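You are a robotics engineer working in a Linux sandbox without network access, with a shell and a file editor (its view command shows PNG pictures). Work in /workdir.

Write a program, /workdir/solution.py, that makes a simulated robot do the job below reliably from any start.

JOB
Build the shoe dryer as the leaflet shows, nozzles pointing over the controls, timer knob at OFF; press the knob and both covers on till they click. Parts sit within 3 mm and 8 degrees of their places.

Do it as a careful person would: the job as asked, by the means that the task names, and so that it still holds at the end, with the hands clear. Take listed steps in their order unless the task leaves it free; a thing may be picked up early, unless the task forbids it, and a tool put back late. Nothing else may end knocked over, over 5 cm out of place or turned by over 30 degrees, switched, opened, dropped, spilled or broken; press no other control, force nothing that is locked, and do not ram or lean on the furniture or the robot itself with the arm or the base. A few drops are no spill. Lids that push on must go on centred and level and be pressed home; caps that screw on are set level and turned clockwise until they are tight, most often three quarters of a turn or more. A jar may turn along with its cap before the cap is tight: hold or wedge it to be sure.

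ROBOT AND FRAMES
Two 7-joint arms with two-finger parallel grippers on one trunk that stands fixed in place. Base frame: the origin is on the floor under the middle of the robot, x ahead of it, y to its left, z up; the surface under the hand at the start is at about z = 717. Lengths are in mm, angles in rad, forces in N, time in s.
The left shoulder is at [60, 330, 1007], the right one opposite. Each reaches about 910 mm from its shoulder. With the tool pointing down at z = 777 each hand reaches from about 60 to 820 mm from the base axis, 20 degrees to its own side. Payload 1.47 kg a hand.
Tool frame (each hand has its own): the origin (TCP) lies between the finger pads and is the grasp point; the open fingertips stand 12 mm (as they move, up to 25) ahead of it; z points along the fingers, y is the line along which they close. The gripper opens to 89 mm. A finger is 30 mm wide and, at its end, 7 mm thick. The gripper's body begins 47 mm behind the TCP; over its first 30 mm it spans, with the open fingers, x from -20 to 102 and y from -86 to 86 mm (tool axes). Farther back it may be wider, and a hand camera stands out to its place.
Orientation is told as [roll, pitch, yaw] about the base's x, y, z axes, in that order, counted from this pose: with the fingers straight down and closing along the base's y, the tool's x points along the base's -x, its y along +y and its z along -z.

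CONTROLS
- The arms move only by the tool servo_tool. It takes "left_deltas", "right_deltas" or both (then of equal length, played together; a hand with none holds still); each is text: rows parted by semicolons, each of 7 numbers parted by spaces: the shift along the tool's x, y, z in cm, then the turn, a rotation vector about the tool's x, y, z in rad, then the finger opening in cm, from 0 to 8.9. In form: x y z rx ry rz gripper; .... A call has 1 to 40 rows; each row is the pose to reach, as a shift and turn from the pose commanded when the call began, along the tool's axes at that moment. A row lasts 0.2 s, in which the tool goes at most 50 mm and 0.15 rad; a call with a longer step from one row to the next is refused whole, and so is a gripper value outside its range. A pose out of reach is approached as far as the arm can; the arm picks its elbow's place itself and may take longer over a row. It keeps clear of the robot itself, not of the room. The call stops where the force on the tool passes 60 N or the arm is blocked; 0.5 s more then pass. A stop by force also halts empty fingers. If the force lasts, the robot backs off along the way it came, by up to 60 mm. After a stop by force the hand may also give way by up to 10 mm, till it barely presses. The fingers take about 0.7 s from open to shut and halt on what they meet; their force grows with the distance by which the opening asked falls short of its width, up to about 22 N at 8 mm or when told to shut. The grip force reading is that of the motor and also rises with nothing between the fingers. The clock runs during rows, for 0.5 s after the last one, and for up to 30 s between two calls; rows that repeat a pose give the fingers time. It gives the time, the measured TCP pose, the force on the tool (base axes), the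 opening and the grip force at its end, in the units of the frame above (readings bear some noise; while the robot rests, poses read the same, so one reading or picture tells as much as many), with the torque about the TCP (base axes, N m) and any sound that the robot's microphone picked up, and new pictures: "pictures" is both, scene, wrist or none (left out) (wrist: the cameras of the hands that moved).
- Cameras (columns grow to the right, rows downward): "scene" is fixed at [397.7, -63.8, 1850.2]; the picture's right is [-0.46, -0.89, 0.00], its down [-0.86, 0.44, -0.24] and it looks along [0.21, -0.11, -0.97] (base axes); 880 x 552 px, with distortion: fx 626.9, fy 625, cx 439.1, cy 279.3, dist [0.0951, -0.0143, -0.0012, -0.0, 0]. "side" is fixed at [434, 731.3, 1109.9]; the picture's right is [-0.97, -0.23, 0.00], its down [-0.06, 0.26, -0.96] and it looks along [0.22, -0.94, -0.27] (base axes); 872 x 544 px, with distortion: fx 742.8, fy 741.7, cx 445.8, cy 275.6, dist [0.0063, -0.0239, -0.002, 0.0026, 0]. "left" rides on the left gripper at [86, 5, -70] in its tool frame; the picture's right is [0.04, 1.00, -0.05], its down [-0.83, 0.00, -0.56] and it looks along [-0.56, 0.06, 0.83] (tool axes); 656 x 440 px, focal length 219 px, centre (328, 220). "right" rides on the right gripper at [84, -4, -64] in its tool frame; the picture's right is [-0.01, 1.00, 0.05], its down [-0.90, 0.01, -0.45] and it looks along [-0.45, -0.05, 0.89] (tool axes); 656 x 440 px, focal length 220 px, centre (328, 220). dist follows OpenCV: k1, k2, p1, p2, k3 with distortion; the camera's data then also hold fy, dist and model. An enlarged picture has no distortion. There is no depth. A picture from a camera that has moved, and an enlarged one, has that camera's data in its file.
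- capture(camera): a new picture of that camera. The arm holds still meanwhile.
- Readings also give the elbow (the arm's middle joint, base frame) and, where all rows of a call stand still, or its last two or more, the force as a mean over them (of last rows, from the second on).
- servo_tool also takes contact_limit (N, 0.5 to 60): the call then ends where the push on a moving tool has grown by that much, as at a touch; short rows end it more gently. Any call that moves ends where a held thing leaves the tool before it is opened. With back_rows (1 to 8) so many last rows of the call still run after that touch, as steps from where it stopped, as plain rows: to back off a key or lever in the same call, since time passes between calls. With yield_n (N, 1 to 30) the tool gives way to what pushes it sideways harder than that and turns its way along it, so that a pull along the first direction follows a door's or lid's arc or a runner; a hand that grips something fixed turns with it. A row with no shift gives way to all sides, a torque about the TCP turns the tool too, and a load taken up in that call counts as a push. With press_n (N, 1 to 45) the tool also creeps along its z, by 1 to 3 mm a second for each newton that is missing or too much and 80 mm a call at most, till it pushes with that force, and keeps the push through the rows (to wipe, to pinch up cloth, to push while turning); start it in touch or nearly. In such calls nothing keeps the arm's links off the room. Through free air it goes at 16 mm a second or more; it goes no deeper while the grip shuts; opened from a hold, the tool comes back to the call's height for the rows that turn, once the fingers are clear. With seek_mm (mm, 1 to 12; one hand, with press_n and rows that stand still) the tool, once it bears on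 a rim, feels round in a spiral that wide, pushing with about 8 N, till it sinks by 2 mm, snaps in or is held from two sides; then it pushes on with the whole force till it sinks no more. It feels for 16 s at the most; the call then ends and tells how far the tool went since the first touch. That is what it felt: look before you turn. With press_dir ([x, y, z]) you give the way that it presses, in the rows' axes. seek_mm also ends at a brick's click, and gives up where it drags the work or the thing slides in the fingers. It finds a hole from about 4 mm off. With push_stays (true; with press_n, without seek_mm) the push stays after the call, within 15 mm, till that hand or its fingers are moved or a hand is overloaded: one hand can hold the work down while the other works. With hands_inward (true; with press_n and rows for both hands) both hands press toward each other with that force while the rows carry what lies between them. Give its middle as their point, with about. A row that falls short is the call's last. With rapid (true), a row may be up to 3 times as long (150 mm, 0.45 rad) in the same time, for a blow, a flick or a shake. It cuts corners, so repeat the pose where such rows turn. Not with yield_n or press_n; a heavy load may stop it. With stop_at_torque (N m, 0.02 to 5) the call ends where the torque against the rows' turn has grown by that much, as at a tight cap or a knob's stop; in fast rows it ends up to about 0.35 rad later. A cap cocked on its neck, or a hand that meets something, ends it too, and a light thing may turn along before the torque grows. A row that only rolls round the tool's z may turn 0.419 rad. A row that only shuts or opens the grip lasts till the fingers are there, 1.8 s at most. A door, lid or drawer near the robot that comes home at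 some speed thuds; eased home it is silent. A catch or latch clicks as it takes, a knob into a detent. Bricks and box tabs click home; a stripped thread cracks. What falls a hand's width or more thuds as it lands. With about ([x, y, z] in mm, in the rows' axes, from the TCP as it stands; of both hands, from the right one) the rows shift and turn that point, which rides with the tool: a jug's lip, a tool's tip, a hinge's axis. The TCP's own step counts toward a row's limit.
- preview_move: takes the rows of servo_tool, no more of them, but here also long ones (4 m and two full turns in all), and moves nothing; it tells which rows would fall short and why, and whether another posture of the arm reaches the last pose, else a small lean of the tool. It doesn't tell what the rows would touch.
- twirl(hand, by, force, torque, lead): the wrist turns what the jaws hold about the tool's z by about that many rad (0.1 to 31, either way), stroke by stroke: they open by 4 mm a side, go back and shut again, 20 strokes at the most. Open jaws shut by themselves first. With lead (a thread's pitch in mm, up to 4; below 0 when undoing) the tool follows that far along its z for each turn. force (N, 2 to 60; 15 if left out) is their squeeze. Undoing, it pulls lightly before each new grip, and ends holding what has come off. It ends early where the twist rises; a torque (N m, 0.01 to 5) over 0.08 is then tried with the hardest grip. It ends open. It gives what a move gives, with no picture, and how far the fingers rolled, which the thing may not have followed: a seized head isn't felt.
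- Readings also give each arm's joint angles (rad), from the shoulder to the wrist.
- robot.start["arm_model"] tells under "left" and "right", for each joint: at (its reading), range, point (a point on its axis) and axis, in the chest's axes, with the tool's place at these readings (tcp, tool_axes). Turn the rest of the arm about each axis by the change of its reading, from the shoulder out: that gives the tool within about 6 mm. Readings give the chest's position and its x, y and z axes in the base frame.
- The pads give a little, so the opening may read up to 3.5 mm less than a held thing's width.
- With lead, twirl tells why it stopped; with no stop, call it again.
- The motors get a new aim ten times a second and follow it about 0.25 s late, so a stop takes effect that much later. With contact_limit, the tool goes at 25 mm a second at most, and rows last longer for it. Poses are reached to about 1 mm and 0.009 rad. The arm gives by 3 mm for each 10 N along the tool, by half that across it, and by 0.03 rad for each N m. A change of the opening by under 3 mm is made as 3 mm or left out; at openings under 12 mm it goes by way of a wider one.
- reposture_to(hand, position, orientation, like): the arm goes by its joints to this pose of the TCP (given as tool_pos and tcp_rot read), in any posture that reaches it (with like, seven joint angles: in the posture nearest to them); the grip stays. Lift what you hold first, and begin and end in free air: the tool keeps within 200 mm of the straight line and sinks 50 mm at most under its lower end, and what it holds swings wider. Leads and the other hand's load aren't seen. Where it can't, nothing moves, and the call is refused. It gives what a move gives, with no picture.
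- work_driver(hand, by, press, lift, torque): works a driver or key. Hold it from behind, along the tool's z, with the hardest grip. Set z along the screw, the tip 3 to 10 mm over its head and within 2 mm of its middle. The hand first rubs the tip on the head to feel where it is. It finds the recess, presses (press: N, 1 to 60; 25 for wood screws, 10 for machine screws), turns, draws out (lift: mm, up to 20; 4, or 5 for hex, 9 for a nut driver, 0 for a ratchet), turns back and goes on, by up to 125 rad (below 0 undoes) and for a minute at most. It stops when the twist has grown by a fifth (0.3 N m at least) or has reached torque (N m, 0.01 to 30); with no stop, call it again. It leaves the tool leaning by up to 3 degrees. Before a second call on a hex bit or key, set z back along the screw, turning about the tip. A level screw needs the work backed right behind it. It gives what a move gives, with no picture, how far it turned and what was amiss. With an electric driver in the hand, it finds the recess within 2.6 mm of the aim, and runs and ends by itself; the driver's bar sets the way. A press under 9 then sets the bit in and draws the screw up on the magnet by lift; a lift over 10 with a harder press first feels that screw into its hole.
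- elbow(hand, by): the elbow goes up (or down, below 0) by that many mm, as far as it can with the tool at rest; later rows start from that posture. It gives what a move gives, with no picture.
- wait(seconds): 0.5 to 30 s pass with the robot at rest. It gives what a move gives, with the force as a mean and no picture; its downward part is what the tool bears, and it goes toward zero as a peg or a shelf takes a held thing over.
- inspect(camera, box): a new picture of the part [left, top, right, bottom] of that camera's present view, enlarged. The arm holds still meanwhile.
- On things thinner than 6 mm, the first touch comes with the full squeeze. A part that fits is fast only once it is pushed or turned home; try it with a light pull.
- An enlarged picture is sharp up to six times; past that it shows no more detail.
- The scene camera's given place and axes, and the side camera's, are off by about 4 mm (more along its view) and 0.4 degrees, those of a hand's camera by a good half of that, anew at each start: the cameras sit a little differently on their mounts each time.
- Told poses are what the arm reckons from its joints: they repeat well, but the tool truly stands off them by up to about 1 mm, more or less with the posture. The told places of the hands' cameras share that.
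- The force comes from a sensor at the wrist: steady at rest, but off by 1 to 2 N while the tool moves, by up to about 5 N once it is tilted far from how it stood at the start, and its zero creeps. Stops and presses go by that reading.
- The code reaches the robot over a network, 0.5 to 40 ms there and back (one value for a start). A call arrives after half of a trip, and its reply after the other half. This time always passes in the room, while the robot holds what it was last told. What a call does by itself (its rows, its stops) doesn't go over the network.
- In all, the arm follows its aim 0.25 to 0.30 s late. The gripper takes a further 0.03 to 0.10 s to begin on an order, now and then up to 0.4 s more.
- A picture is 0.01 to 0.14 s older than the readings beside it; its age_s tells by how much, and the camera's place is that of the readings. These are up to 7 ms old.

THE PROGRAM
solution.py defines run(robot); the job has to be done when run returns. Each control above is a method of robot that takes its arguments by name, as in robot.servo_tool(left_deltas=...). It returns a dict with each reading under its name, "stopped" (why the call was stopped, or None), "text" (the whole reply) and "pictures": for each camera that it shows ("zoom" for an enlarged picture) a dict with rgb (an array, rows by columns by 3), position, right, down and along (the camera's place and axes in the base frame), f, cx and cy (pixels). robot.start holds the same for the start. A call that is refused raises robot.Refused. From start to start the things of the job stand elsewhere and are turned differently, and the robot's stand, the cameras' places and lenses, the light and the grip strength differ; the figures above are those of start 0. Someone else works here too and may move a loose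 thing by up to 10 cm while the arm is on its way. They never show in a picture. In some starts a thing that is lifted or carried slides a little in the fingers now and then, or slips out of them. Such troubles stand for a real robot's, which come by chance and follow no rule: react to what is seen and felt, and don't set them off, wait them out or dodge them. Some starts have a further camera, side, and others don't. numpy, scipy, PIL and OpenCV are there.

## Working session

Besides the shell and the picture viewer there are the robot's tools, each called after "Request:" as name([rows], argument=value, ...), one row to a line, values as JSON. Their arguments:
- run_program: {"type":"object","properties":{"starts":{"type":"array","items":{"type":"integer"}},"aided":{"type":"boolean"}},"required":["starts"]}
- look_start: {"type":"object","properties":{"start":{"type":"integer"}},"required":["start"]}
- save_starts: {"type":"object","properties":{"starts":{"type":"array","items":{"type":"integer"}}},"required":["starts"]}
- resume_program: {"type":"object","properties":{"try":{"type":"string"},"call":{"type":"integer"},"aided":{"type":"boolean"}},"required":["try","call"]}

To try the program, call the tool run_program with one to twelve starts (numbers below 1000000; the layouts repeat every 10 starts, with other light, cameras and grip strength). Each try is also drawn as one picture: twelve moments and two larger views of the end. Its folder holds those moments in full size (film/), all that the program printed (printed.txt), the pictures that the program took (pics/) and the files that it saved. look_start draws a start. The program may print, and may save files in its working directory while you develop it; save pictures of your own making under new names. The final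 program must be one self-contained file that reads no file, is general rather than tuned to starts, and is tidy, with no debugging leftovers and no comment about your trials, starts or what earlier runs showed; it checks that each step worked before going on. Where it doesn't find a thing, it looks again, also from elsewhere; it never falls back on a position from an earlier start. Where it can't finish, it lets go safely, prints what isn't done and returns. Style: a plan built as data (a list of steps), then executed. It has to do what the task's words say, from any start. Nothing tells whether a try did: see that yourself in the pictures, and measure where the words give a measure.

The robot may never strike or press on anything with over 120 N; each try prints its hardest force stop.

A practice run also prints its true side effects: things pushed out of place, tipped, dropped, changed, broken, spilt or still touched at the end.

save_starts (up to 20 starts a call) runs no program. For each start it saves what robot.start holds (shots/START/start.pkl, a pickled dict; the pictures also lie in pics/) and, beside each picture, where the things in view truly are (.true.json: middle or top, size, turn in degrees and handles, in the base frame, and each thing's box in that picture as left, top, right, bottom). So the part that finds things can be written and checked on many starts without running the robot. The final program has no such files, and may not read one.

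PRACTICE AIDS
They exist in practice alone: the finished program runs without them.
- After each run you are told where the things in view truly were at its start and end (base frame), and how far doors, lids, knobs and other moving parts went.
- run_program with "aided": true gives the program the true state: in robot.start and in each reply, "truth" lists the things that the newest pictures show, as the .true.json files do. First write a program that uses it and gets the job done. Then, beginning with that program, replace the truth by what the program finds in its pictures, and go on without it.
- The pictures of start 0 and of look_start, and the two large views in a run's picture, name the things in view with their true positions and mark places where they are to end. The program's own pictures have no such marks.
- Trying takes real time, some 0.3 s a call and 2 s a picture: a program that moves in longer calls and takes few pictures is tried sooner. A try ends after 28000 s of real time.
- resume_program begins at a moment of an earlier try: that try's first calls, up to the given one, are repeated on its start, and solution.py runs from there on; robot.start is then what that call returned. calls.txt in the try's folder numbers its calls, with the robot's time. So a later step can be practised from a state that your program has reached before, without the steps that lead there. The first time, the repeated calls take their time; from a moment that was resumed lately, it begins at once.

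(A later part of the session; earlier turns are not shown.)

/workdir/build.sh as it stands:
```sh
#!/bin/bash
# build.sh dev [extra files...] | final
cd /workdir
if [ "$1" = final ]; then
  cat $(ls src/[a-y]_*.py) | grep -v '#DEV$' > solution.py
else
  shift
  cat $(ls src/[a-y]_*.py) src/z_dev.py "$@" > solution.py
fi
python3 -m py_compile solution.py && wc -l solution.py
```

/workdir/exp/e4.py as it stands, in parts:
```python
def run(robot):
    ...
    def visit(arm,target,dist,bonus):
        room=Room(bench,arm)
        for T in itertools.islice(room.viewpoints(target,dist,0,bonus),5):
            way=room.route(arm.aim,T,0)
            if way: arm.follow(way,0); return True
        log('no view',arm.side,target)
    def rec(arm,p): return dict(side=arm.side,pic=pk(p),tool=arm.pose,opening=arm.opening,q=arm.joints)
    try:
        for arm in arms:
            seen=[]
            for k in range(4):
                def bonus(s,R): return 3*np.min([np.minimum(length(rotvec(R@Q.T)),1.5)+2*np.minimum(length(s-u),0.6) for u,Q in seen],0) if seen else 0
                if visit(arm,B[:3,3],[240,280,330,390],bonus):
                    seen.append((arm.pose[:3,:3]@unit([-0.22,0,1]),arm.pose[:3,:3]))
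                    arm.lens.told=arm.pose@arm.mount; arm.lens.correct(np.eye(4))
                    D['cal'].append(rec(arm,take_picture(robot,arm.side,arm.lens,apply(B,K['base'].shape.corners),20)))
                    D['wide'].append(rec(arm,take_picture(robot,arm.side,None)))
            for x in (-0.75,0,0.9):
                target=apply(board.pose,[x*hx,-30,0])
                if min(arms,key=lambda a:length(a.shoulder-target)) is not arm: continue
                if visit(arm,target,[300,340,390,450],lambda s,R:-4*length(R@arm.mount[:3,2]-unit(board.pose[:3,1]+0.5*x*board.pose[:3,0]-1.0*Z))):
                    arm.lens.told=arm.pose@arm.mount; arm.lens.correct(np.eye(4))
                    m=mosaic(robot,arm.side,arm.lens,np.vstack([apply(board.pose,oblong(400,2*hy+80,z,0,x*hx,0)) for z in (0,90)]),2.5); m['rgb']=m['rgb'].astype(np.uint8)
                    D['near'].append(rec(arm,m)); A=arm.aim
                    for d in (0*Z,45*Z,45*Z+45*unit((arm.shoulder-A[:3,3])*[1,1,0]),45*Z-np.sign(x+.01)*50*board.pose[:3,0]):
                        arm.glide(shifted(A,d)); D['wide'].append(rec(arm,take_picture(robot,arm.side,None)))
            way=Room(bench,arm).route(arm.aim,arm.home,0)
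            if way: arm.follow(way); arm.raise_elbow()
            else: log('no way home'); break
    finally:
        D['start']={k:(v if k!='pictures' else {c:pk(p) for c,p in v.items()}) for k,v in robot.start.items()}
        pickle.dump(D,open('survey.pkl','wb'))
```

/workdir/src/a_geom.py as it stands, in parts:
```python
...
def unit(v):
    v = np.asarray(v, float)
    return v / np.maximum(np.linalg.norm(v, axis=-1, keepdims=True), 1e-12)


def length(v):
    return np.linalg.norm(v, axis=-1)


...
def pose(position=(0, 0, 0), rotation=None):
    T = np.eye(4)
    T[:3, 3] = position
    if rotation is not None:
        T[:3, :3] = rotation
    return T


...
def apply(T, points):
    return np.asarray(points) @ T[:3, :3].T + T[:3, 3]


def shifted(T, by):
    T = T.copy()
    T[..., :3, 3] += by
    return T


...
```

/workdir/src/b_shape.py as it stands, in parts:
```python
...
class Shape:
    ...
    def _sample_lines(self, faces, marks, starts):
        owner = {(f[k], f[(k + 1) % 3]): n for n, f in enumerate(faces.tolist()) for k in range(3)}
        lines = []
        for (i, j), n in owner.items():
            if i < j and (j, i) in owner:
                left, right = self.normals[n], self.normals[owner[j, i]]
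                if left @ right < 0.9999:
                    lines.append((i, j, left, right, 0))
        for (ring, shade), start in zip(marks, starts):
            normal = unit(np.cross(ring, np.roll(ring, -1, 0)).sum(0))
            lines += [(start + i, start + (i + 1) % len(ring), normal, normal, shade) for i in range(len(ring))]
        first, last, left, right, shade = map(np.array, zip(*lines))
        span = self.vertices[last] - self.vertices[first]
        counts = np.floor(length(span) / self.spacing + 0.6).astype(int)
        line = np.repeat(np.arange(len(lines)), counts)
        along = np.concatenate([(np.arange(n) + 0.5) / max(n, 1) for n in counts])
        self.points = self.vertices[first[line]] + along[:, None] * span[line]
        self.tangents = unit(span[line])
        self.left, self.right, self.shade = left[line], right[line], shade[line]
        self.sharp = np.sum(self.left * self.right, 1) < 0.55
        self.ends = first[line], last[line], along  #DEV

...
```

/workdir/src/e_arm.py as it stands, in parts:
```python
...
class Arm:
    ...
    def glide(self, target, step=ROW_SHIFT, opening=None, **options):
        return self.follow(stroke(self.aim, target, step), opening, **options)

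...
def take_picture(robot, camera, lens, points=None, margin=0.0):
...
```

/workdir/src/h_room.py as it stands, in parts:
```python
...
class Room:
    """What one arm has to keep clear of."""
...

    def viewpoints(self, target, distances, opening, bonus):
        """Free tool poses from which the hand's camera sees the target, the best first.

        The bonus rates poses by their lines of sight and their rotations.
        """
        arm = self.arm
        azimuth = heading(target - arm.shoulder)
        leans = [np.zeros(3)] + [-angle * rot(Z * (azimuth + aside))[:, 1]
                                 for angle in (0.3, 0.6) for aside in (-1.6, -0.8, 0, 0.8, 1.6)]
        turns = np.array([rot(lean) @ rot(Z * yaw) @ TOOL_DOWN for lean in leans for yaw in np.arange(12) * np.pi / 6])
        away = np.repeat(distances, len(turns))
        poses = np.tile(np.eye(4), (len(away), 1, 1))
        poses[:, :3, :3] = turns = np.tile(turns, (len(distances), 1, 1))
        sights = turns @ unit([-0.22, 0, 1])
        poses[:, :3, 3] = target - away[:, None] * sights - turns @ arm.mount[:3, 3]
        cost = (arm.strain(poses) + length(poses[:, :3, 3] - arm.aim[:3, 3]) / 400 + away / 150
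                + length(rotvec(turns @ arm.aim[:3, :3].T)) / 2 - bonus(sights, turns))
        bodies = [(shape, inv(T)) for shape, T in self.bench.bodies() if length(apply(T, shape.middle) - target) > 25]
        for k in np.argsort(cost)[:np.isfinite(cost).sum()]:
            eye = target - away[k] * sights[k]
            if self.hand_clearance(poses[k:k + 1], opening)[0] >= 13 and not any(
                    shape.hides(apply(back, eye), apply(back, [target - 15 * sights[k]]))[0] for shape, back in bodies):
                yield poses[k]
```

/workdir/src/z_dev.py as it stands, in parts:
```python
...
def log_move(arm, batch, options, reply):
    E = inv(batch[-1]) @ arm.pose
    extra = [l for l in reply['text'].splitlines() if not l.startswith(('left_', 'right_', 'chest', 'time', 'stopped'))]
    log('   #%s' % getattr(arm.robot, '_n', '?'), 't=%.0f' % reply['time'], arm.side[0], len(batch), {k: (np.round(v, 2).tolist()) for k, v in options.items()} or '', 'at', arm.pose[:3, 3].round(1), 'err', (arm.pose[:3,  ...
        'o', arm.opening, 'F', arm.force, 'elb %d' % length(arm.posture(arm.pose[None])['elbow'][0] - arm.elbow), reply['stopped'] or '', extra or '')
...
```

View /workdir/v/a.png

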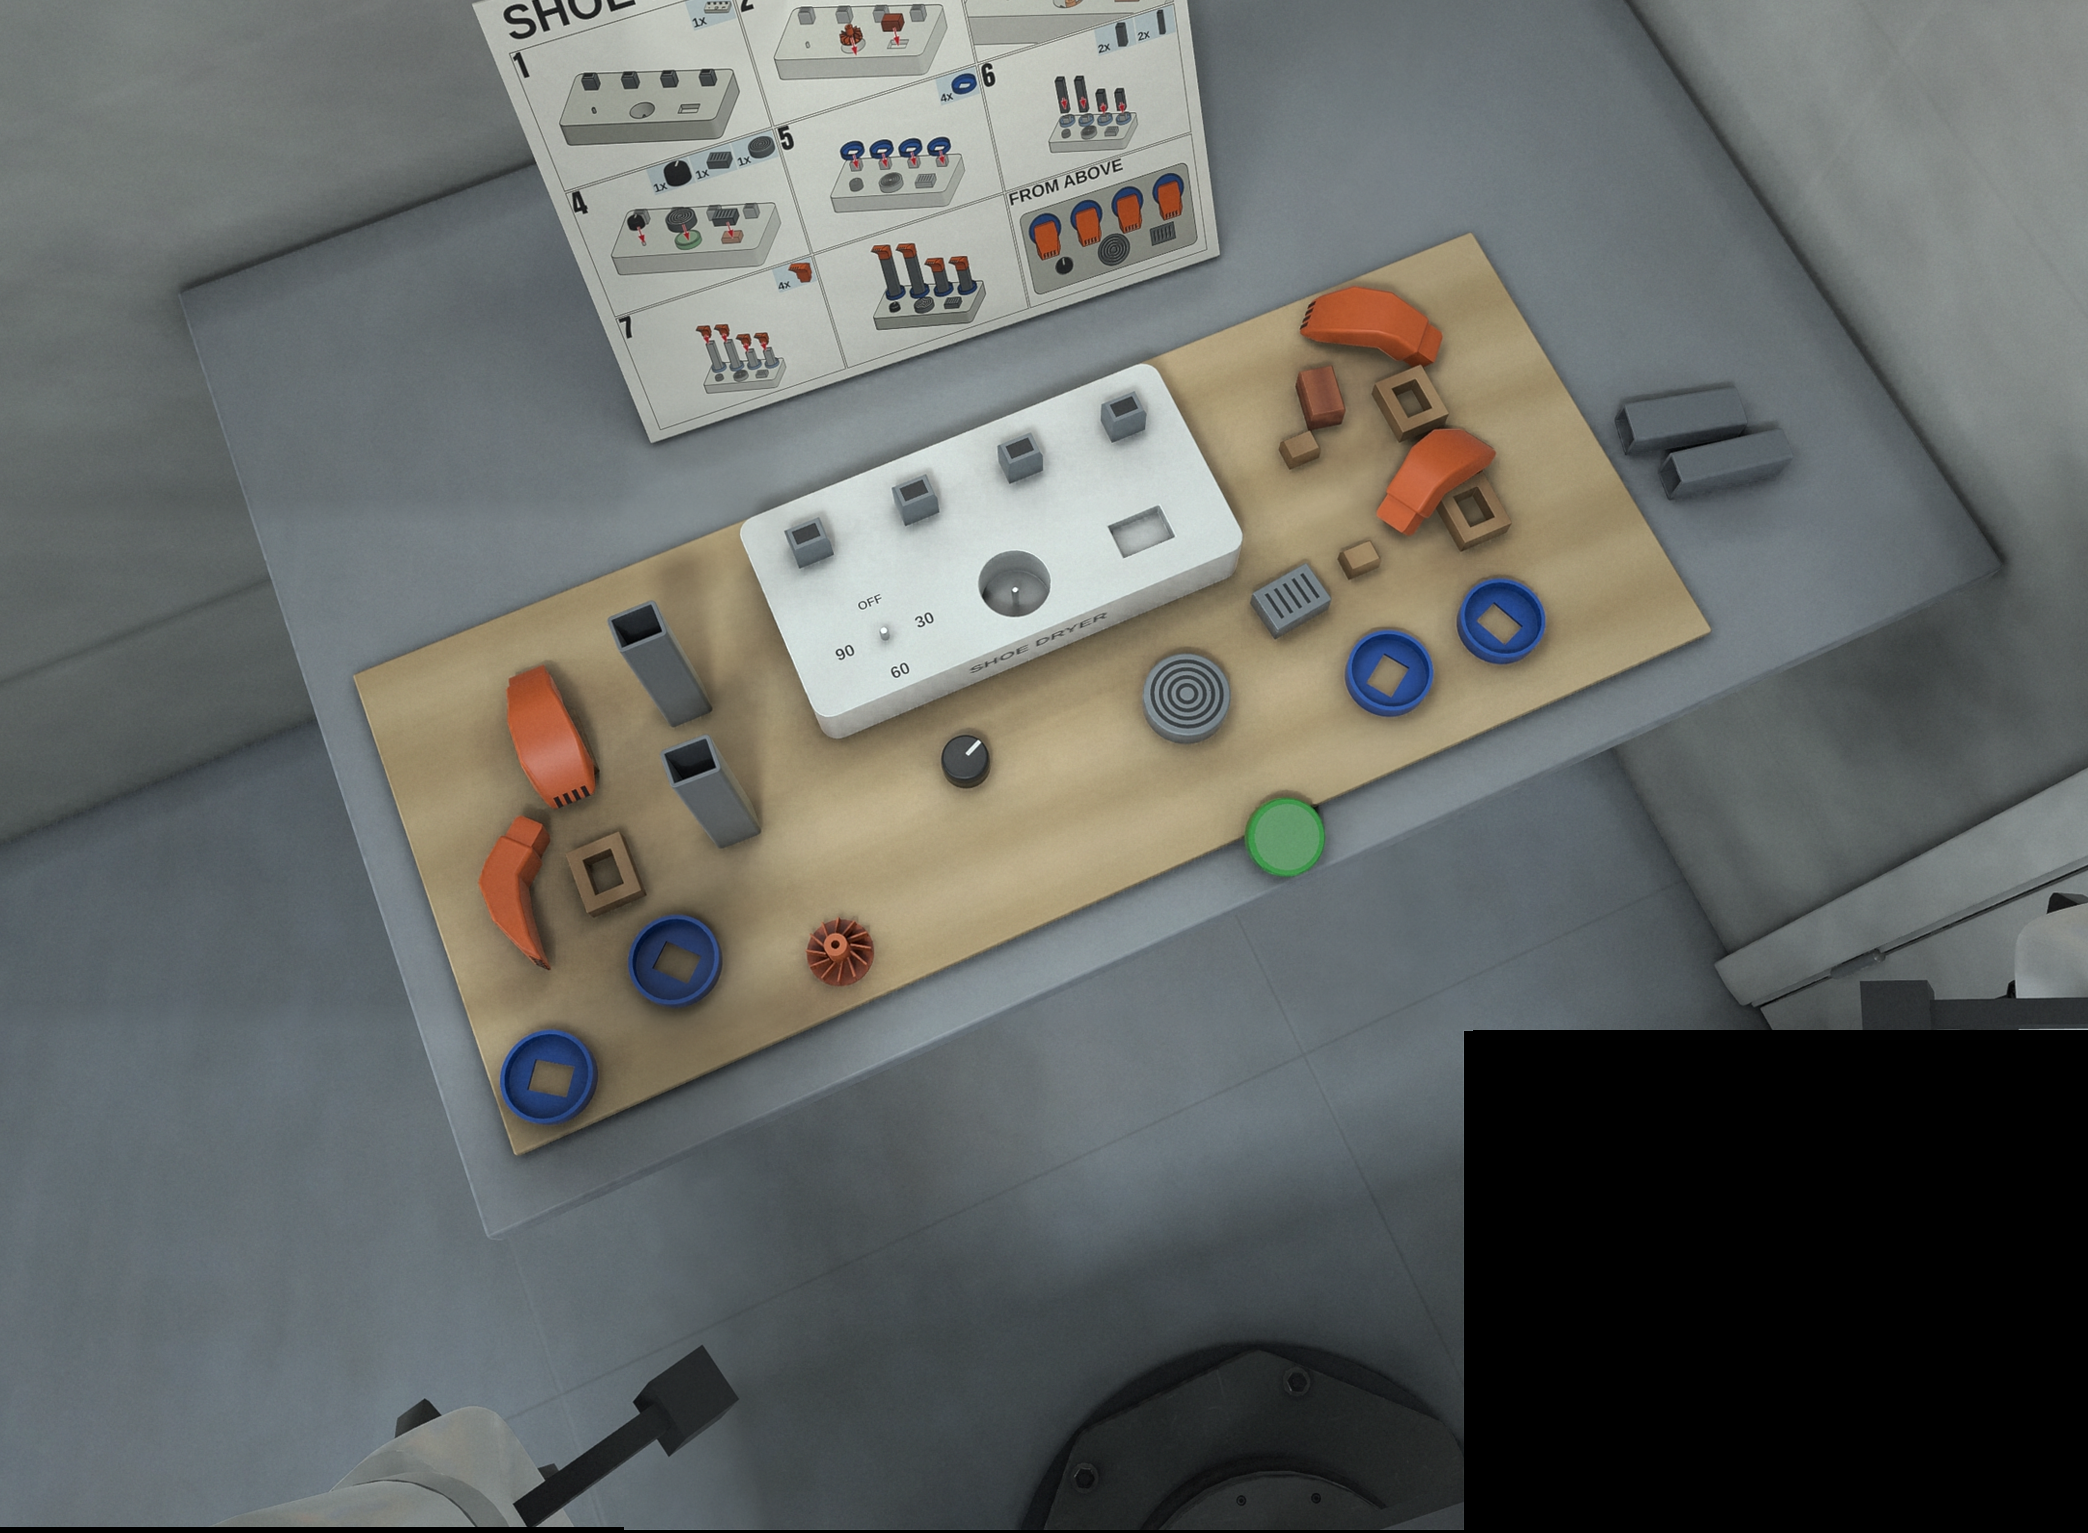

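View /workdir/v/b.png

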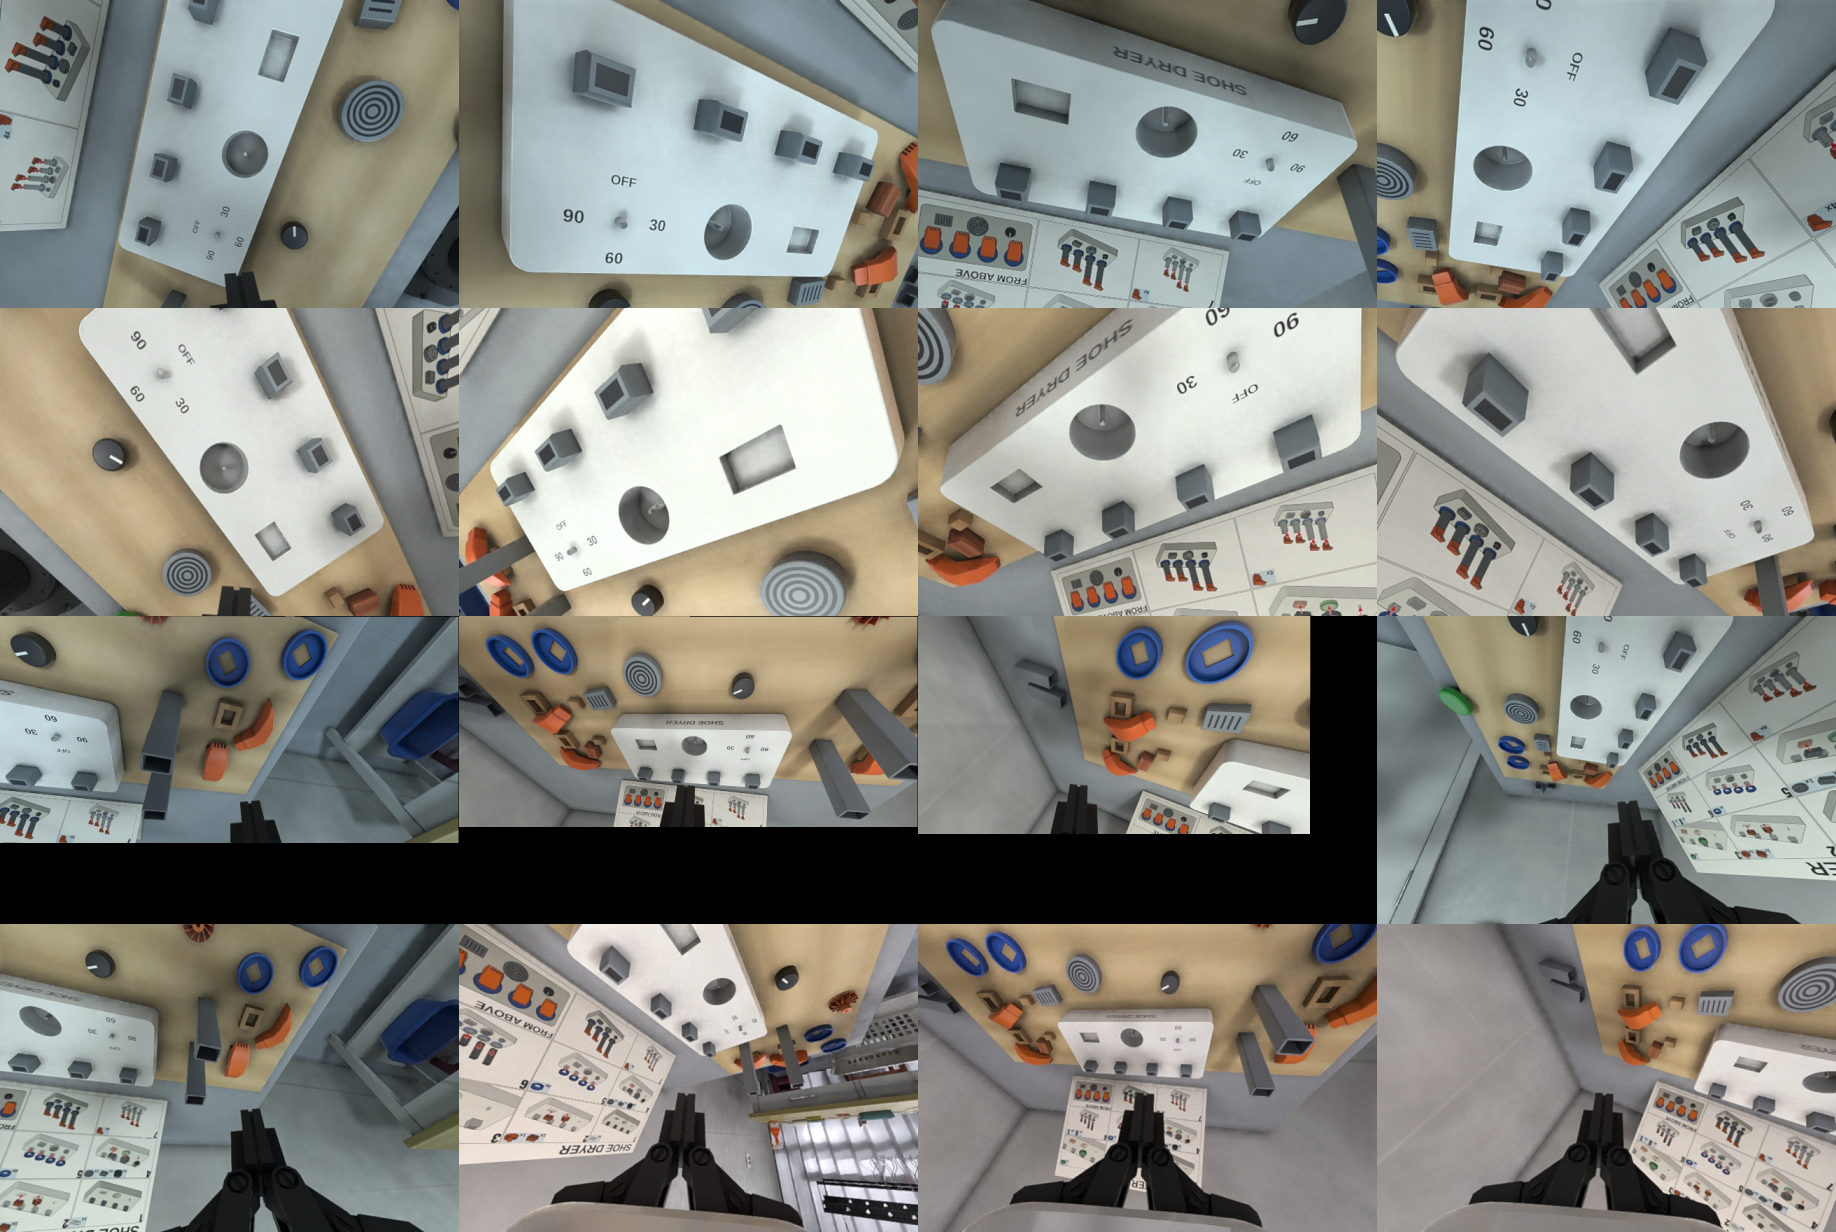

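```bash
cd /workdir && python3 - <<'EOF'
p='src/z_dev.py'; s=open(p).read()
s=s.replace("('left_', 'right_', 'chest', 'time', 'stopped')","('left_', 'right_', 'chest', 'time', 'stopped', 'left joints', 'right joints', 'truth')")
open(p,'w').write(s)
p='src/h_room.py'; s=open(p).read()
s=s.replace("def viewpoints(self, target, distances, opening, bonus):","def viewpoints(self, target, distances, sight, opening, bonus):")
s=s.replace("        The bonus rates poses by their lines of sight and their rotations.","        The sight is the line of sight in the tool frame; the bonus rates lines of sight and rotations.")
s=s.replace("sights = turns @ unit([-0.22, 0, 1])","sights = turns @ sight")
open(p,'w').write(s)
p='exp/e4.py'; s=open(p).read()
s=s.replace("room.viewpoints(target,dist,0,bonus)","room.viewpoints(target,dist,unit([-0.5,0,1]),0,bonus)").replace("unit([-0.22,0,1])","unit([-0.5,0,1])").replace("range(4)","range(3)")
a=s.index("            for x in (-0.75"); b=s.index("            way=Room(bench,arm)")
s=s[:a]+'''            for x,y in ((-hx-60,0),(0,hy),(hx+60,0)):
                target=apply(board.pose,[x,y,60])
                if min(arms,key=lambda a:length(a.shoulder-target)) is not arm: continue
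                want=unit(board.pose[:3,:3]@[0.45*np.sign(x),0.6,-1])
                if visit(arm,target,[450,520,600],lambda s,R:-5*length(s-want)):
                    A=arm.aim; back=unit((arm.shoulder-A[:3,3])*[1,1,0]); side=np.cross(Z,back); side*=-np.sign(side@board.pose[:3,0]*(x+.01))
                    D['near'].append([])
                    for d in (0*Z,60*back,60*back+60*side,15*back+60*side):
                        arm.glide(shifted(A,d)); D['near'][-1].append(rec(arm,take_picture(robot,arm.side,None)))
'''+s[b:]
open(p,'w').write(s)
EOF
./build.sh dev exp/e4.py
```

```text
1181 solution.py
```

Request:
run_program(starts=[10,11,12,13,14,15,16,17,8,19], aided=true)

```text
start 10: the program ran to its end; ended at 75 s after 61 calls; force stops 0; side effects: none; picture: runs/007_start10/film.png
truly, at the start (base frame, mm): fan wheel middle [532.0, -148.0, 738.0], turned 60.0 degrees; air filter middle [497.0, -197.0, 728.0], turned 158.0 degrees; cedar block middle [642.0, -604.0, 736.0], turned -1.0 degrees; drip cup middle [871.0, 125.0, 731.0], turned -64.0 degrees; long air tube middle [763.0, -6.0, 793.0], turned 73.0 degrees; toe nozzle middle [807.0, 86.0, 763.0], turned 167.0 degrees; drip cup middle [595.0, 102.0, 731.0], turned 103.0 degrees; long air tube middle [700.0, 7.0, 793.0], turned 81.0 degrees; toe nozzle middle [735.0, 102.0, 739.0], turned -12.0 degrees; drip cup middle [496.0, -424.0, 731.0], turned -91.0 degrees; short air tube middle [573.0, -421.0, 764.0], turned -13.0 degrees; toe nozzle middle [662.0, -536.0, 763.0], turned -13.0 degrees; drip cup middle [442.0, -558.0, 731.0], turned 112.0 degrees; short air tube middle [719.0, -463.0, 764.0], turned -101.0 degrees; toe nozzle middle [578.0, -516.0, 763.0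], turned -13.0 degrees; intake cover middle [589.0, -287.0, 734.0], turned -35.0 degrees
truly, at the end (base frame, mm): fan wheel middle [532.0, -148.0, 738.0], turned 60.0 degrees; air filter middle [497.0, -197.0, 728.0], turned 158.0 degrees; cedar block middle [642.0, -604.0, 736.0], turned -1.0 degrees; drip cup middle [871.0, 125.0, 731.0], turned -64.0 degrees; long air tube middle [763.0, -6.0, 793.0], turned 73.0 degrees; toe nozzle middle [807.0, 86.0, 763.0], turned 167.0 degrees; drip cup middle [595.0, 102.0, 731.0], turned 103.0 degrees; long air tube middle [700.0, 7.0, 793.0], turned 81.0 degrees; toe nozzle middle [735.0, 102.0, 739.0], turned -12.0 degrees; drip cup middle [496.0, -424.0, 731.0], turned -91.0 degrees; short air tube middle [573.0, -421.0, 764.0], turned -13.0 degrees; toe nozzle middle [662.0, -536.0, 763.0], turned -13.0 degrees; drip cup middle [442.0, -558.0, 731.0], turned 112.0 degrees; short air tube middle [719.0, -463.0, 764.0], turned -101.0 degrees; toe nozzle middle [578.0, -516.0, 763.0], turned -13.0 degrees; intake cover middle [589.0, -287.0, 734.0], turned -35.0 degrees

start 11: the program ran to its end; ended at 82 s after 64 calls; force stops 0; side effects: none; picture: runs/007_start11/film.png
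truly, at the start (base frame, mm): fan wheel middle [535.0, 204.0, 750.0], turned 112.0 degrees; air filter middle [581.0, 22.0, 744.0], turned -86.0 degrees; cedar block middle [652.0, 138.0, 748.0], turned -78.0 degrees; drip cup middle [564.0, 93.0, 743.0], turned 126.0 degrees; long air tube middle [705.0, 297.0, 804.0], turned 88.0 degrees; toe nozzle middle [645.0, 454.0, 743.0], turned -3.0 degrees; drip cup middle [517.0, 415.0, 743.0], turned 21.0 degrees; long air tube middle [660.0, 271.0, 804.0], turned 107.0 degrees; toe nozzle middle [634.0, 394.0, 774.0], turned -175.0 degrees; drip cup middle [614.0, -232.0, 743.0], turned -69.0 degrees; short air tube middle [762.0, -255.0, 775.0], turned 145.0 degrees; toe nozzle middle [869.0, -221.0, 741.0], turned 72.0 degrees; drip cup middle [661.0, -350.0, 735.0], turned 27.0 degrees; short air tube middle [557.0, -42.0, 775.0], turned -94.0 degrees; toe nozzle middle [715.0, -194.0, 747.0], turned -149.0 degrees; intake cover middle [791.0, 345.0, 746.0], turned 10.0 degrees
truly, at the end (base frame, mm): fan wheel middle [535.0, 204.0, 750.0], turned 112.0 degrees; air filter middle [581.0, 22.0, 744.0], turned -86.0 degrees; cedar block middle [652.0, 138.0, 748.0], turned -78.0 degrees; drip cup middle [564.0, 93.0, 743.0], turned 126.0 degrees; long air tube middle [705.0, 297.0, 804.0], turned 88.0 degrees; toe nozzle middle [645.0, 454.0, 743.0], turned -3.0 degrees; drip cup middle [517.0, 415.0, 743.0], turned 21.0 degrees; long air tube middle [660.0, 271.0, 804.0], turned 107.0 degrees; toe nozzle middle [634.0, 394.0, 774.0], turned -175.0 degrees; drip cup middle [614.0, -232.0, 743.0], turned -69.0 degrees; short air tube middle [762.0, -255.0, 775.0], turned 145.0 degrees; toe nozzle middle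 [869.0, -221.0, 741.0], turned 72.0 degrees; drip cup middle [661.0, -350.0, 735.0], turned 27.0 degrees; short air tube middle [557.0, -42.0, 775.0], turned -94.0 degrees; toe nozzle middle [715.0, -194.0, 747.0], turned -149.0 degrees; intake cover middle [791.0, 345.0, 746.0], turned 10.0 degrees

start 12: the program ran to its end; ended at 16 s after 14 calls; force stops 0; side effects: none; picture: runs/007_start12/film.png
truly, at the start (base frame, mm): fan wheel middle [641.0, 69.0, 733.0], turned 104.0 degrees; air filter middle [680.0, -157.0, 728.0], turned -125.0 degrees; cedar block middle [573.0, -134.0, 728.0], turned -123.0 degrees; drip cup middle [660.0, -435.0, 727.0], turned 169.0 degrees; long air tube middle [724.0, 155.0, 785.0], turned 117.0 degrees; toe nozzle middle [758.0, 325.0, 728.0], turned 144.0 degrees; drip cup middle [559.0, 217.0, 727.0], turned -87.0 degrees; long air tube middle [665.0, 157.0, 785.0], turned 100.0 degrees; toe nozzle middle [619.0, 341.0, 725.0], turned -111.0 degrees; drip cup middle [591.0, -231.0, 724.0], turned -3.0 degrees; short air tube middle [902.0, -268.0, 758.0], turned -72.0 degrees; toe nozzle middle [919.0, -433.0, 725.0], turned 15.0 degrees; drip cup middle [638.0, -57.0, 727.0], turned -97.0 degrees; short air tube middle [787.0, -287.0, 758.0], turned 103.0 degrees; toe nozzle middle [714.0, -240.0, 729.0], turned 148.0 degrees; intake cover middle [548.0, 122.0, 729.0], turned -126.0 degrees
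truly, at the end (base frame, mm): fan wheel middle [641.0, 69.0, 733.0], turned 104.0 degrees; air filter middle [680.0, -157.0, 728.0], turned -125.0 degrees; cedar block middle [573.0, -134.0, 728.0], turned -123.0 degrees; drip cup middle [660.0, -435.0, 727.0], turned 169.0 degrees; long air tube middle [724.0, 155.0, 785.0], turned 117.0 degrees; toe nozzle middle [758.0, 325.0, 728.0], turned 144.0 degrees; drip cup middle [559.0, 217.0, 727.0], turned -87.0 degrees; long air tube middle [665.0, 157.0, 785.0], turned 100.0 degrees; toe nozzle middle [619.0, 341.0, 725.0], turned -111.0 degrees; drip cup middle [591.0, -231.0, 724.0], turned -3.0 degrees; short air tube middle [902.0, -268.0, 758.0], turned -72.0 degrees; toe nozzle middle [919.0, -433.0, 725.0], turned 15.0 degrees; drip cup middle [638.0, -57.0, 727.0], turned -97.0 degrees; short air tube middle [787.0, -287.0, 758.0], turned 103.0 degrees; toe nozzle middle [714.0, -240.0, 729.0], turned 148.0 degrees; intake cover middle [548.0, 122.0, 729.0], turned -126.0 degrees

start 13: the program ran to its end; ended at 79 s after 60 calls; force stops 0; side effects: none; picture: runs/007_start13/film.png
truly, at the start (base frame, mm): fan wheel middle [607.0, 10.0, 736.0], turned 101.0 degrees; air filter middle [544.0, -76.0, 730.0], turned 11.0 degrees; cedar block middle [780.0, -351.0, 734.0], turned -94.0 degrees; drip cup middle [583.0, 190.0, 729.0], turned -68.0 degrees; long air tube middle [769.0, 72.0, 791.0], turned 81.0 degrees; toe nozzle middle [867.0, 202.0, 731.0], turned 125.0 degrees; drip cup middle [527.0, 58.0, 726.0], turned -62.0 degrees; long air tube middle [682.0, 85.0, 791.0], turned 84.0 degrees; toe nozzle middle [682.0, 229.0, 731.0], turned -98.0 degrees; drip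 cup middle [546.0, -542.0, 726.0], turned -2.0 degrees; short air tube middle [703.0, -522.0, 762.0], turned 86.0 degrees; toe nozzle middle [728.0, -439.0, 731.0], turned -3.0 degrees; drip cup middle [489.0, -401.0, 729.0], turned -119.0 degrees; short air tube middle [607.0, -233.0, 762.0], turned 19.0 degrees; toe nozzle middle [615.0, -481.0, 731.0], turned 88.0 degrees; intake cover middle [620.0, -80.0, 732.0], turned 180.0 degrees
truly, at the end (base frame, mm): fan wheel middle [607.0, 10.0, 736.0], turned 101.0 degrees; air filter middle [544.0, -76.0, 730.0], turned 11.0 degrees; cedar block middle [780.0, -351.0, 734.0], turned -94.0 degrees; drip cup middle [583.0, 190.0, 729.0], turned -68.0 degrees; long air tube middle [769.0, 72.0, 791.0], turned 81.0 degrees; toe nozzle middle [867.0, 202.0, 731.0], turned 125.0 degrees; drip cup middle [527.0, 58.0, 726.0], turned -62.0 degrees; long air tube middle [682.0, 85.0, 791.0], turned 84.0 degrees; toe nozzle middle [682.0, 229.0, 731.0], turned -98.0 degrees; drip cup middle [546.0, -542.0, 726.0], turned -2.0 degrees; short air tube middle [703.0, -522.0, 762.0], turned 86.0 degrees; toe nozzle middle [728.0, -439.0, 731.0], turned -3.0 degrees; drip cup middle [489.0, -401.0, 729.0], turned -119.0 degrees; short air tube middle [607.0, -233.0, 762.0], turned 19.0 degrees; toe nozzle middle [615.0, -481.0, 731.0], turned 88.0 degrees; intake cover middle [620.0, -80.0, 732.0], turned 180.0 degrees

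start 14: the program ran to its end; ended at 86 s after 59 calls; force stops 0; side effects: none; picture: runs/007_start14/film.png
truly, at the start (base frame, mm): fan wheel middle [562.0, 174.0, 734.0], turned 4.0 degrees; air filter middle [553.0, -111.0, 725.0], turned 83.0 degrees; cedar block middle [835.0, -234.0, 732.0], turned 176.0 degrees; drip cup middle [584.0, 272.0, 727.0], turned -130.0 degrees; long air tube middle [748.0, 229.0, 790.0], turned 97.0 degrees; toe nozzle middle [748.0, 315.0, 734.0], turned -82.0 degrees; drip cup middle [538.0, 360.0, 727.0], turned -117.0 degrees; long air tube middle [660.0, 218.0, 790.0], turned -85.0 degrees; toe nozzle middle [650.0, 329.0, 733.0], turned -80.0 degrees; drip cup middle [636.0, -211.0, 727.0], turned 131.0 degrees; short air tube middle [759.0, -481.0, 724.0], turned -7.0 degrees; toe nozzle middle [873.0, -287.0, 729.0], turned 143.0 degrees; drip cup middle [649.0, -294.0, 727.0], turned 29.0 degrees; short air tube middle [709.0, -472.0, 727.0], turned 86.0 degrees; toe nozzle middle [742.0, -290.0, 734.0], turned 17.0 degrees; intake cover middle [656.0, -80.0, 730.0], turned -165.0 degrees
truly, at the end (base frame, mm): fan wheel middle [562.0, 174.0, 734.0], turned 4.0 degrees; air filter middle [553.0, -111.0, 725.0], turned 83.0 degrees; cedar block middle [835.0, -234.0, 732.0], turned 176.0 degrees; drip cup middle [584.0, 272.0, 727.0], turned -130.0 degrees; long air tube middle [748.0, 229.0, 790.0], turned 97.0 degrees; toe nozzle middle [748.0, 315.0, 734.0], turned -82.0 degrees; drip cup middle [538.0, 360.0, 727.0], turned -117.0 degrees; long air tube middle [660.0, 218.0, 790.0], turned -85.0 degrees; toe nozzle middle [650.0, 329.0, 733.0], turned -80.0 degrees; drip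 cup middle [636.0, -211.0, 727.0], turned 131.0 degrees; short air tube middle [759.0, -481.0, 724.0], turned -7.0 degrees; toe nozzle middle [873.0, -287.0, 729.0], turned 143.0 degrees; drip cup middle [649.0, -294.0, 727.0], turned 29.0 degrees; short air tube middle [709.0, -472.0, 727.0], turned 86.0 degrees; toe nozzle middle [742.0, -290.0, 734.0], turned 17.0 degrees; intake cover middle [656.0, -80.0, 730.0], turned -165.0 degrees

start 15: the program ran to its end; ended at 78 s after 61 calls; force stops 0; side effects: none; picture: runs/007_start15/film.png
truly, at the start (base frame, mm): fan wheel middle [442.0, 501.0, 733.0], turned 98.0 degrees; air filter middle [509.0, 234.0, 731.0], turned 38.0 degrees; cedar block middle [752.0, -252.0, 726.0], turned 31.0 degrees; drip cup middle [634.0, 134.0, 730.0], turned 58.0 degrees; long air tube middle [699.0, 380.0, 790.0], turned -76.0 degrees; toe nozzle middle [727.0, 441.0, 740.0], turned -80.0 degrees; drip cup middle [545.0, 83.0, 730.0], turned -148.0 degrees; long air tube middle [615.0, 365.0, 790.0], turned 100.0 degrees; toe nozzle middle [546.0, 500.0, 732.0], turned -24.0 degrees; drip cup middle [548.0, 12.0, 730.0], turned -155.0 degrees; short air tube middle [604.0, -249.0, 762.0], turned 4.0 degrees; toe nozzle middle [902.0, -121.0, 728.0], turned 110.0 degrees; drip cup middle [675.0, -274.0, 722.0], turned 94.0 degrees; short air tube middle [711.0, -169.0, 762.0], turned -61.0 degrees; toe nozzle middle [784.0, -36.0, 735.0], turned 37.0 degrees; intake cover middle [489.0, 401.0, 733.0], turned -159.0 degrees
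truly, at the end (base frame, mm): fan wheel middle [442.0, 501.0, 733.0], turned 98.0 degrees; air filter middle [509.0, 234.0, 731.0], turned 38.0 degrees; cedar block middle [752.0, -252.0, 726.0], turned 31.0 degrees; drip cup middle [634.0, 134.0, 730.0], turned 58.0 degrees; long air tube middle [699.0, 380.0, 790.0], turned -76.0 degrees; toe nozzle middle [727.0, 441.0, 740.0], turned -80.0 degrees; drip cup middle [545.0, 83.0, 730.0], turned -148.0 degrees; long air tube middle [615.0, 365.0, 790.0], turned 100.0 degrees; toe nozzle middle [546.0, 500.0, 732.0], turned -24.0 degrees; drip cup middle [548.0, 12.0, 730.0], turned -155.0 degrees; short air tube middle [604.0, -249.0, 762.0], turned 4.0 degrees; toe nozzle middle [902.0, -121.0, 728.0], turned 110.0 degrees; drip cup middle [675.0, -274.0, 722.0], turned 94.0 degrees; short air tube middle [711.0, -169.0, 762.0], turned -61.0 degrees; toe nozzle middle [784.0, -36.0, 735.0], turned 37.0 degrees; intake cover middle [489.0, 401.0, 733.0], turned -159.0 degrees

start 16: the program ran to its end; ended at 89 s after 63 calls; force stops 0; side effects: none; picture: runs/007_start16/film.png
truly, at the start (base frame, mm): fan wheel middle [517.0, 123.0, 735.0], turned 151.0 degrees; air filter middle [539.0, -145.0, 730.0], turned 77.0 degrees; cedar block middle [562.0, 41.0, 737.0], turned -122.0 degrees; drip cup middle [632.0, 41.0, 732.0], turned 94.0 degrees; long air tube middle [732.0, 179.0, 791.0], turned 83.0 degrees; toe nozzle middle [724.0, 333.0, 741.0], turned 23.0 degrees; drip cup middle [795.0, 327.0, 732.0], turned 51.0 degrees; long air tube middle [662.0, 200.0, 791.0], turned 94.0 degrees; toe nozzle middle [656.0, 298.0, 762.0], turned -176.0 degrees; drip cup middle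 [578.0, -311.0, 732.0], turned -9.0 degrees; short air tube middle [753.0, -368.0, 764.0], turned 17.0 degrees; toe nozzle middle [815.0, -229.0, 734.0], turned -173.0 degrees; drip cup middle [681.0, -432.0, 724.0], turned -94.0 degrees; short air tube middle [597.0, -434.0, 755.0], turned 103.0 degrees; toe nozzle middle [712.0, -237.0, 734.0], turned 113.0 degrees; intake cover middle [511.0, 241.0, 731.0], turned 99.0 degrees
truly, at the end (base frame, mm): fan wheel middle [517.0, 123.0, 735.0], turned 151.0 degrees; air filter middle [539.0, -145.0, 730.0], turned 77.0 degrees; cedar block middle [562.0, 41.0, 737.0], turned -122.0 degrees; drip cup middle [632.0, 41.0, 732.0], turned 94.0 degrees; long air tube middle [732.0, 179.0, 791.0], turned 83.0 degrees; toe nozzle middle [724.0, 333.0, 741.0], turned 23.0 degrees; drip cup middle [795.0, 327.0, 732.0], turned 51.0 degrees; long air tube middle [662.0, 200.0, 791.0], turned 94.0 degrees; toe nozzle middle [656.0, 298.0, 762.0], turned -176.0 degrees; drip cup middle [578.0, -311.0, 732.0], turned -9.0 degrees; short air tube middle [753.0, -368.0, 764.0], turned 17.0 degrees; toe nozzle middle [815.0, -229.0, 734.0], turned -173.0 degrees; drip cup middle [681.0, -432.0, 724.0], turned -94.0 degrees; short air tube middle [597.0, -434.0, 755.0], turned 103.0 degrees; toe nozzle middle [712.0, -237.0, 734.0], turned 113.0 degrees; intake cover middle [511.0, 241.0, 731.0], turned 99.0 degrees

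start 17: the program ran to its end; ended at 83 s after 63 calls; force stops 0; side effects: none; picture: runs/007_start17/film.png
truly, at the start (base frame, mm): fan wheel middle [556.0, -180.0, 749.0], turned 9.0 degrees; air filter middle [650.0, -198.0, 743.0], turned 136.0 degrees; cedar block middle [586.0, -551.0, 747.0], turned -57.0 degrees; drip cup middle [616.0, -55.0, 739.0], turned -25.0 degrees; long air tube middle [808.0, -197.0, 805.0], turned 58.0 degrees; toe nozzle middle [884.0, -51.0, 744.0], turned 14.0 degrees; drip cup middle [538.0, -293.0, 742.0], turned -49.0 degrees; long air tube middle [733.0, -149.0, 805.0], turned 58.0 degrees; toe nozzle middle [789.0, -60.0, 774.0], turned 148.0 degrees; drip cup middle [297.0, -625.0, 742.0], turned 141.0 degrees; short air tube middle [522.0, -509.0, 775.0], turned -74.0 degrees; toe nozzle middle [502.0, -722.0, 744.0], turned 47.0 degrees; drip cup middle [428.0, -393.0, 742.0], turned 59.0 degrees; short air tube middle [584.0, -380.0, 775.0], turned 56.0 degrees; toe nozzle middle [437.0, -615.0, 774.0], turned -32.0 degrees; intake cover middle [691.0, -10.0, 744.0], turned 21.0 degrees
truly, at the end (base frame, mm): fan wheel middle [556.0, -180.0, 749.0], turned 9.0 degrees; air filter middle [650.0, -198.0, 743.0], turned 136.0 degrees; cedar block middle [586.0, -551.0, 747.0], turned -57.0 degrees; drip cup middle [616.0, -55.0, 739.0], turned -25.0 degrees; long air tube middle [808.0, -197.0, 805.0], turned 58.0 degrees; toe nozzle middle [884.0, -51.0, 744.0], turned 14.0 degrees; drip cup middle [538.0, -293.0, 742.0], turned -49.0 degrees; long air tube middle [733.0, -149.0, 805.0], turned 58.0 degrees; toe nozzle middle [789.0, -60.0, 774.0], turned 148.0 degrees; drip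 cup middle [297.0, -625.0, 742.0], turned 141.0 degrees; short air tube middle [522.0, -509.0, 775.0], turned -74.0 degrees; toe nozzle middle [502.0, -722.0, 744.0], turned 47.0 degrees; drip cup middle [428.0, -393.0, 742.0], turned 59.0 degrees; short air tube middle [584.0, -380.0, 775.0], turned 56.0 degrees; toe nozzle middle [437.0, -615.0, 774.0], turned -32.0 degrees; intake cover middle [691.0, -10.0, 744.0], turned 21.0 degrees

start 8: the program ran to its end; ended at 83 s after 61 calls; force stops 0; side effects: none; picture: runs/007_start8/film.png
truly, at the start (base frame, mm): fan wheel middle [580.0, 292.0, 732.0], turned -106.0 degrees; air filter middle [645.0, -36.0, 727.0], turned 175.0 degrees; cedar block middle [604.0, -293.0, 731.0], turned -124.0 degrees; drip cup middle [667.0, 373.0, 724.0], turned 147.0 degrees; long air tube middle [756.0, 188.0, 785.0], turned 93.0 degrees; toe nozzle middle [720.0, 278.0, 736.0], turned 57.0 degrees; drip cup middle [531.0, 149.0, 723.0], turned 98.0 degrees; long air tube middle [673.0, 183.0, 785.0], turned 93.0 degrees; toe nozzle middle [667.0, 281.0, 756.0], turned -177.0 degrees; drip cup middle [566.0, -193.0, 726.0], turned -7.0 degrees; short air tube middle [871.0, -388.0, 757.0], turned 43.0 degrees; toe nozzle middle [759.0, -269.0, 734.0], turned 12.0 degrees; drip cup middle [585.0, -382.0, 726.0], turned 26.0 degrees; short air tube middle [861.0, -271.0, 757.0], turned -159.0 degrees; toe nozzle middle [703.0, -400.0, 724.0], turned 32.0 degrees; intake cover middle [539.0, -25.0, 725.0], turned -164.0 degrees
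truly, at the end (base frame, mm): fan wheel middle [580.0, 292.0, 732.0], turned -106.0 degrees; air filter middle [645.0, -36.0, 727.0], turned 175.0 degrees; cedar block middle [604.0, -293.0, 731.0], turned -124.0 degrees; drip cup middle [667.0, 373.0, 724.0], turned 147.0 degrees; long air tube middle [756.0, 188.0, 785.0], turned 93.0 degrees; toe nozzle middle [720.0, 278.0, 736.0], turned 57.0 degrees; drip cup middle [531.0, 149.0, 723.0], turned 98.0 degrees; long air tube middle [673.0, 183.0, 785.0], turned 93.0 degrees; toe nozzle middle [667.0, 281.0, 756.0], turned -177.0 degrees; drip cup middle [566.0, -193.0, 726.0], turned -7.0 degrees; short air tube middle [871.0, -388.0, 757.0], turned 43.0 degrees; toe nozzle middle [759.0, -269.0, 734.0], turned 12.0 degrees; drip cup middle [585.0, -382.0, 726.0], turned 26.0 degrees; short air tube middle [861.0, -271.0, 757.0], turned -159.0 degrees; toe nozzle middle [703.0, -400.0, 724.0], turned 32.0 degrees; intake cover middle [539.0, -25.0, 725.0], turned -164.0 degrees

start 19: the program ran to its end; ended at 79 s after 61 calls; force stops 0; side effects: none; picture: runs/007_start19/film.png
truly, at the start (base frame, mm): fan wheel middle [594.0, 257.0, 732.0], turned -135.0 degrees; air filter middle [516.0, 156.0, 724.0], turned 139.0 degrees; cedar block middle [851.0, -63.0, 730.0], turned -159.0 degrees; drip cup middle [502.0, 330.0, 726.0], turned -106.0 degrees; long air tube middle [702.0, 373.0, 786.0], turned 101.0 degrees; toe nozzle middle [694.0, 442.0, 732.0], turned -156.0 degrees; drip cup middle [482.0, 503.0, 726.0], turned -138.0 degrees; long air tube middle [619.0, 356.0, 786.0], turned 101.0 degrees; toe nozzle middle [600.0, 454.0, 756.0], turned -169.0 degrees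; drip cup middle [537.0, 4.0, 722.0], turned -132.0 degrees; short air tube middle [652.0, -41.0, 757.0], turned -17.0 degrees; toe nozzle middle [831.0, -186.0, 728.0], turned 101.0 degrees; drip cup middle [619.0, -297.0, 717.0], turned 27.0 degrees; short air tube middle [686.0, -226.0, 757.0], turned -166.0 degrees; toe nozzle middle [716.0, -106.0, 736.0], turned -16.0 degrees; intake cover middle [631.0, 76.0, 728.0], turned 32.0 degrees
truly, at the end (base frame, mm): fan wheel middle [594.0, 257.0, 732.0], turned -135.0 degrees; air filter middle [516.0, 156.0, 724.0], turned 139.0 degrees; cedar block middle [851.0, -63.0, 730.0], turned -159.0 degrees; drip cup middle [502.0, 330.0, 726.0], turned -106.0 degrees; long air tube middle [702.0, 373.0, 786.0], turned 101.0 degrees; toe nozzle middle [694.0, 442.0, 732.0], turned -156.0 degrees; drip cup middle [482.0, 503.0, 726.0], turned -138.0 degrees; long air tube middle [619.0, 356.0, 786.0], turned 101.0 degrees; toe nozzle middle [600.0, 454.0, 756.0], turned -169.0 degrees; drip cup middle [537.0, 4.0, 722.0], turned -132.0 degrees; short air tube middle [652.0, -41.0, 757.0], turned -17.0 degrees; toe nozzle middle [831.0, -186.0, 728.0], turned 101.0 degrees; drip cup middle [619.0, -297.0, 717.0], turned 27.0 degrees; short air tube middle [686.0, -226.0, 757.0], turned -166.0 degrees; toe nozzle middle [716.0, -106.0, 736.0], turned -16.0 degrees; intake cover middle [631.0, 76.0, 728.0], turned 32.0 degrees
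```

```bash
cd /workdir; for d in runs/00[7-9]* runs/01*; do echo $d $(tail -1 $d/log.txt | cut -c1-30) $(grep -c 'no ' $d/log.txt) $(grep -c 'short' $d/log.txt); done
```

```text
runs/007_start10 78 reposture right [ 0.54 -0 0 0
runs/007_start11 81 reposture right [ 0. -0 0 0
runs/007_start12 26 no way home 5 0
runs/007_start13 75 reposture right [-0. -0 0 0
runs/007_start14 79 #60 t=86 r 11 at [ 30 0 0
runs/007_start15 79 #62 t=78 r 11 at [ 29 0 0
runs/007_start16 86 reposture right [ 0. -0 0 0
runs/007_start17 83 reposture right [ 0. -0 0 0
runs/007_start19 75 reposture right [-0.01 -0 0 0
runs/007_start8 73 reposture right [ 0.2 -0 0 0
runs/01*tail: cannot open 'runs/01*/log.txt' for reading: No such file or directory
grep: runs/01*/log.txt: No such file or directory
grep: runs/01*/log.txt: No such file or directory
```

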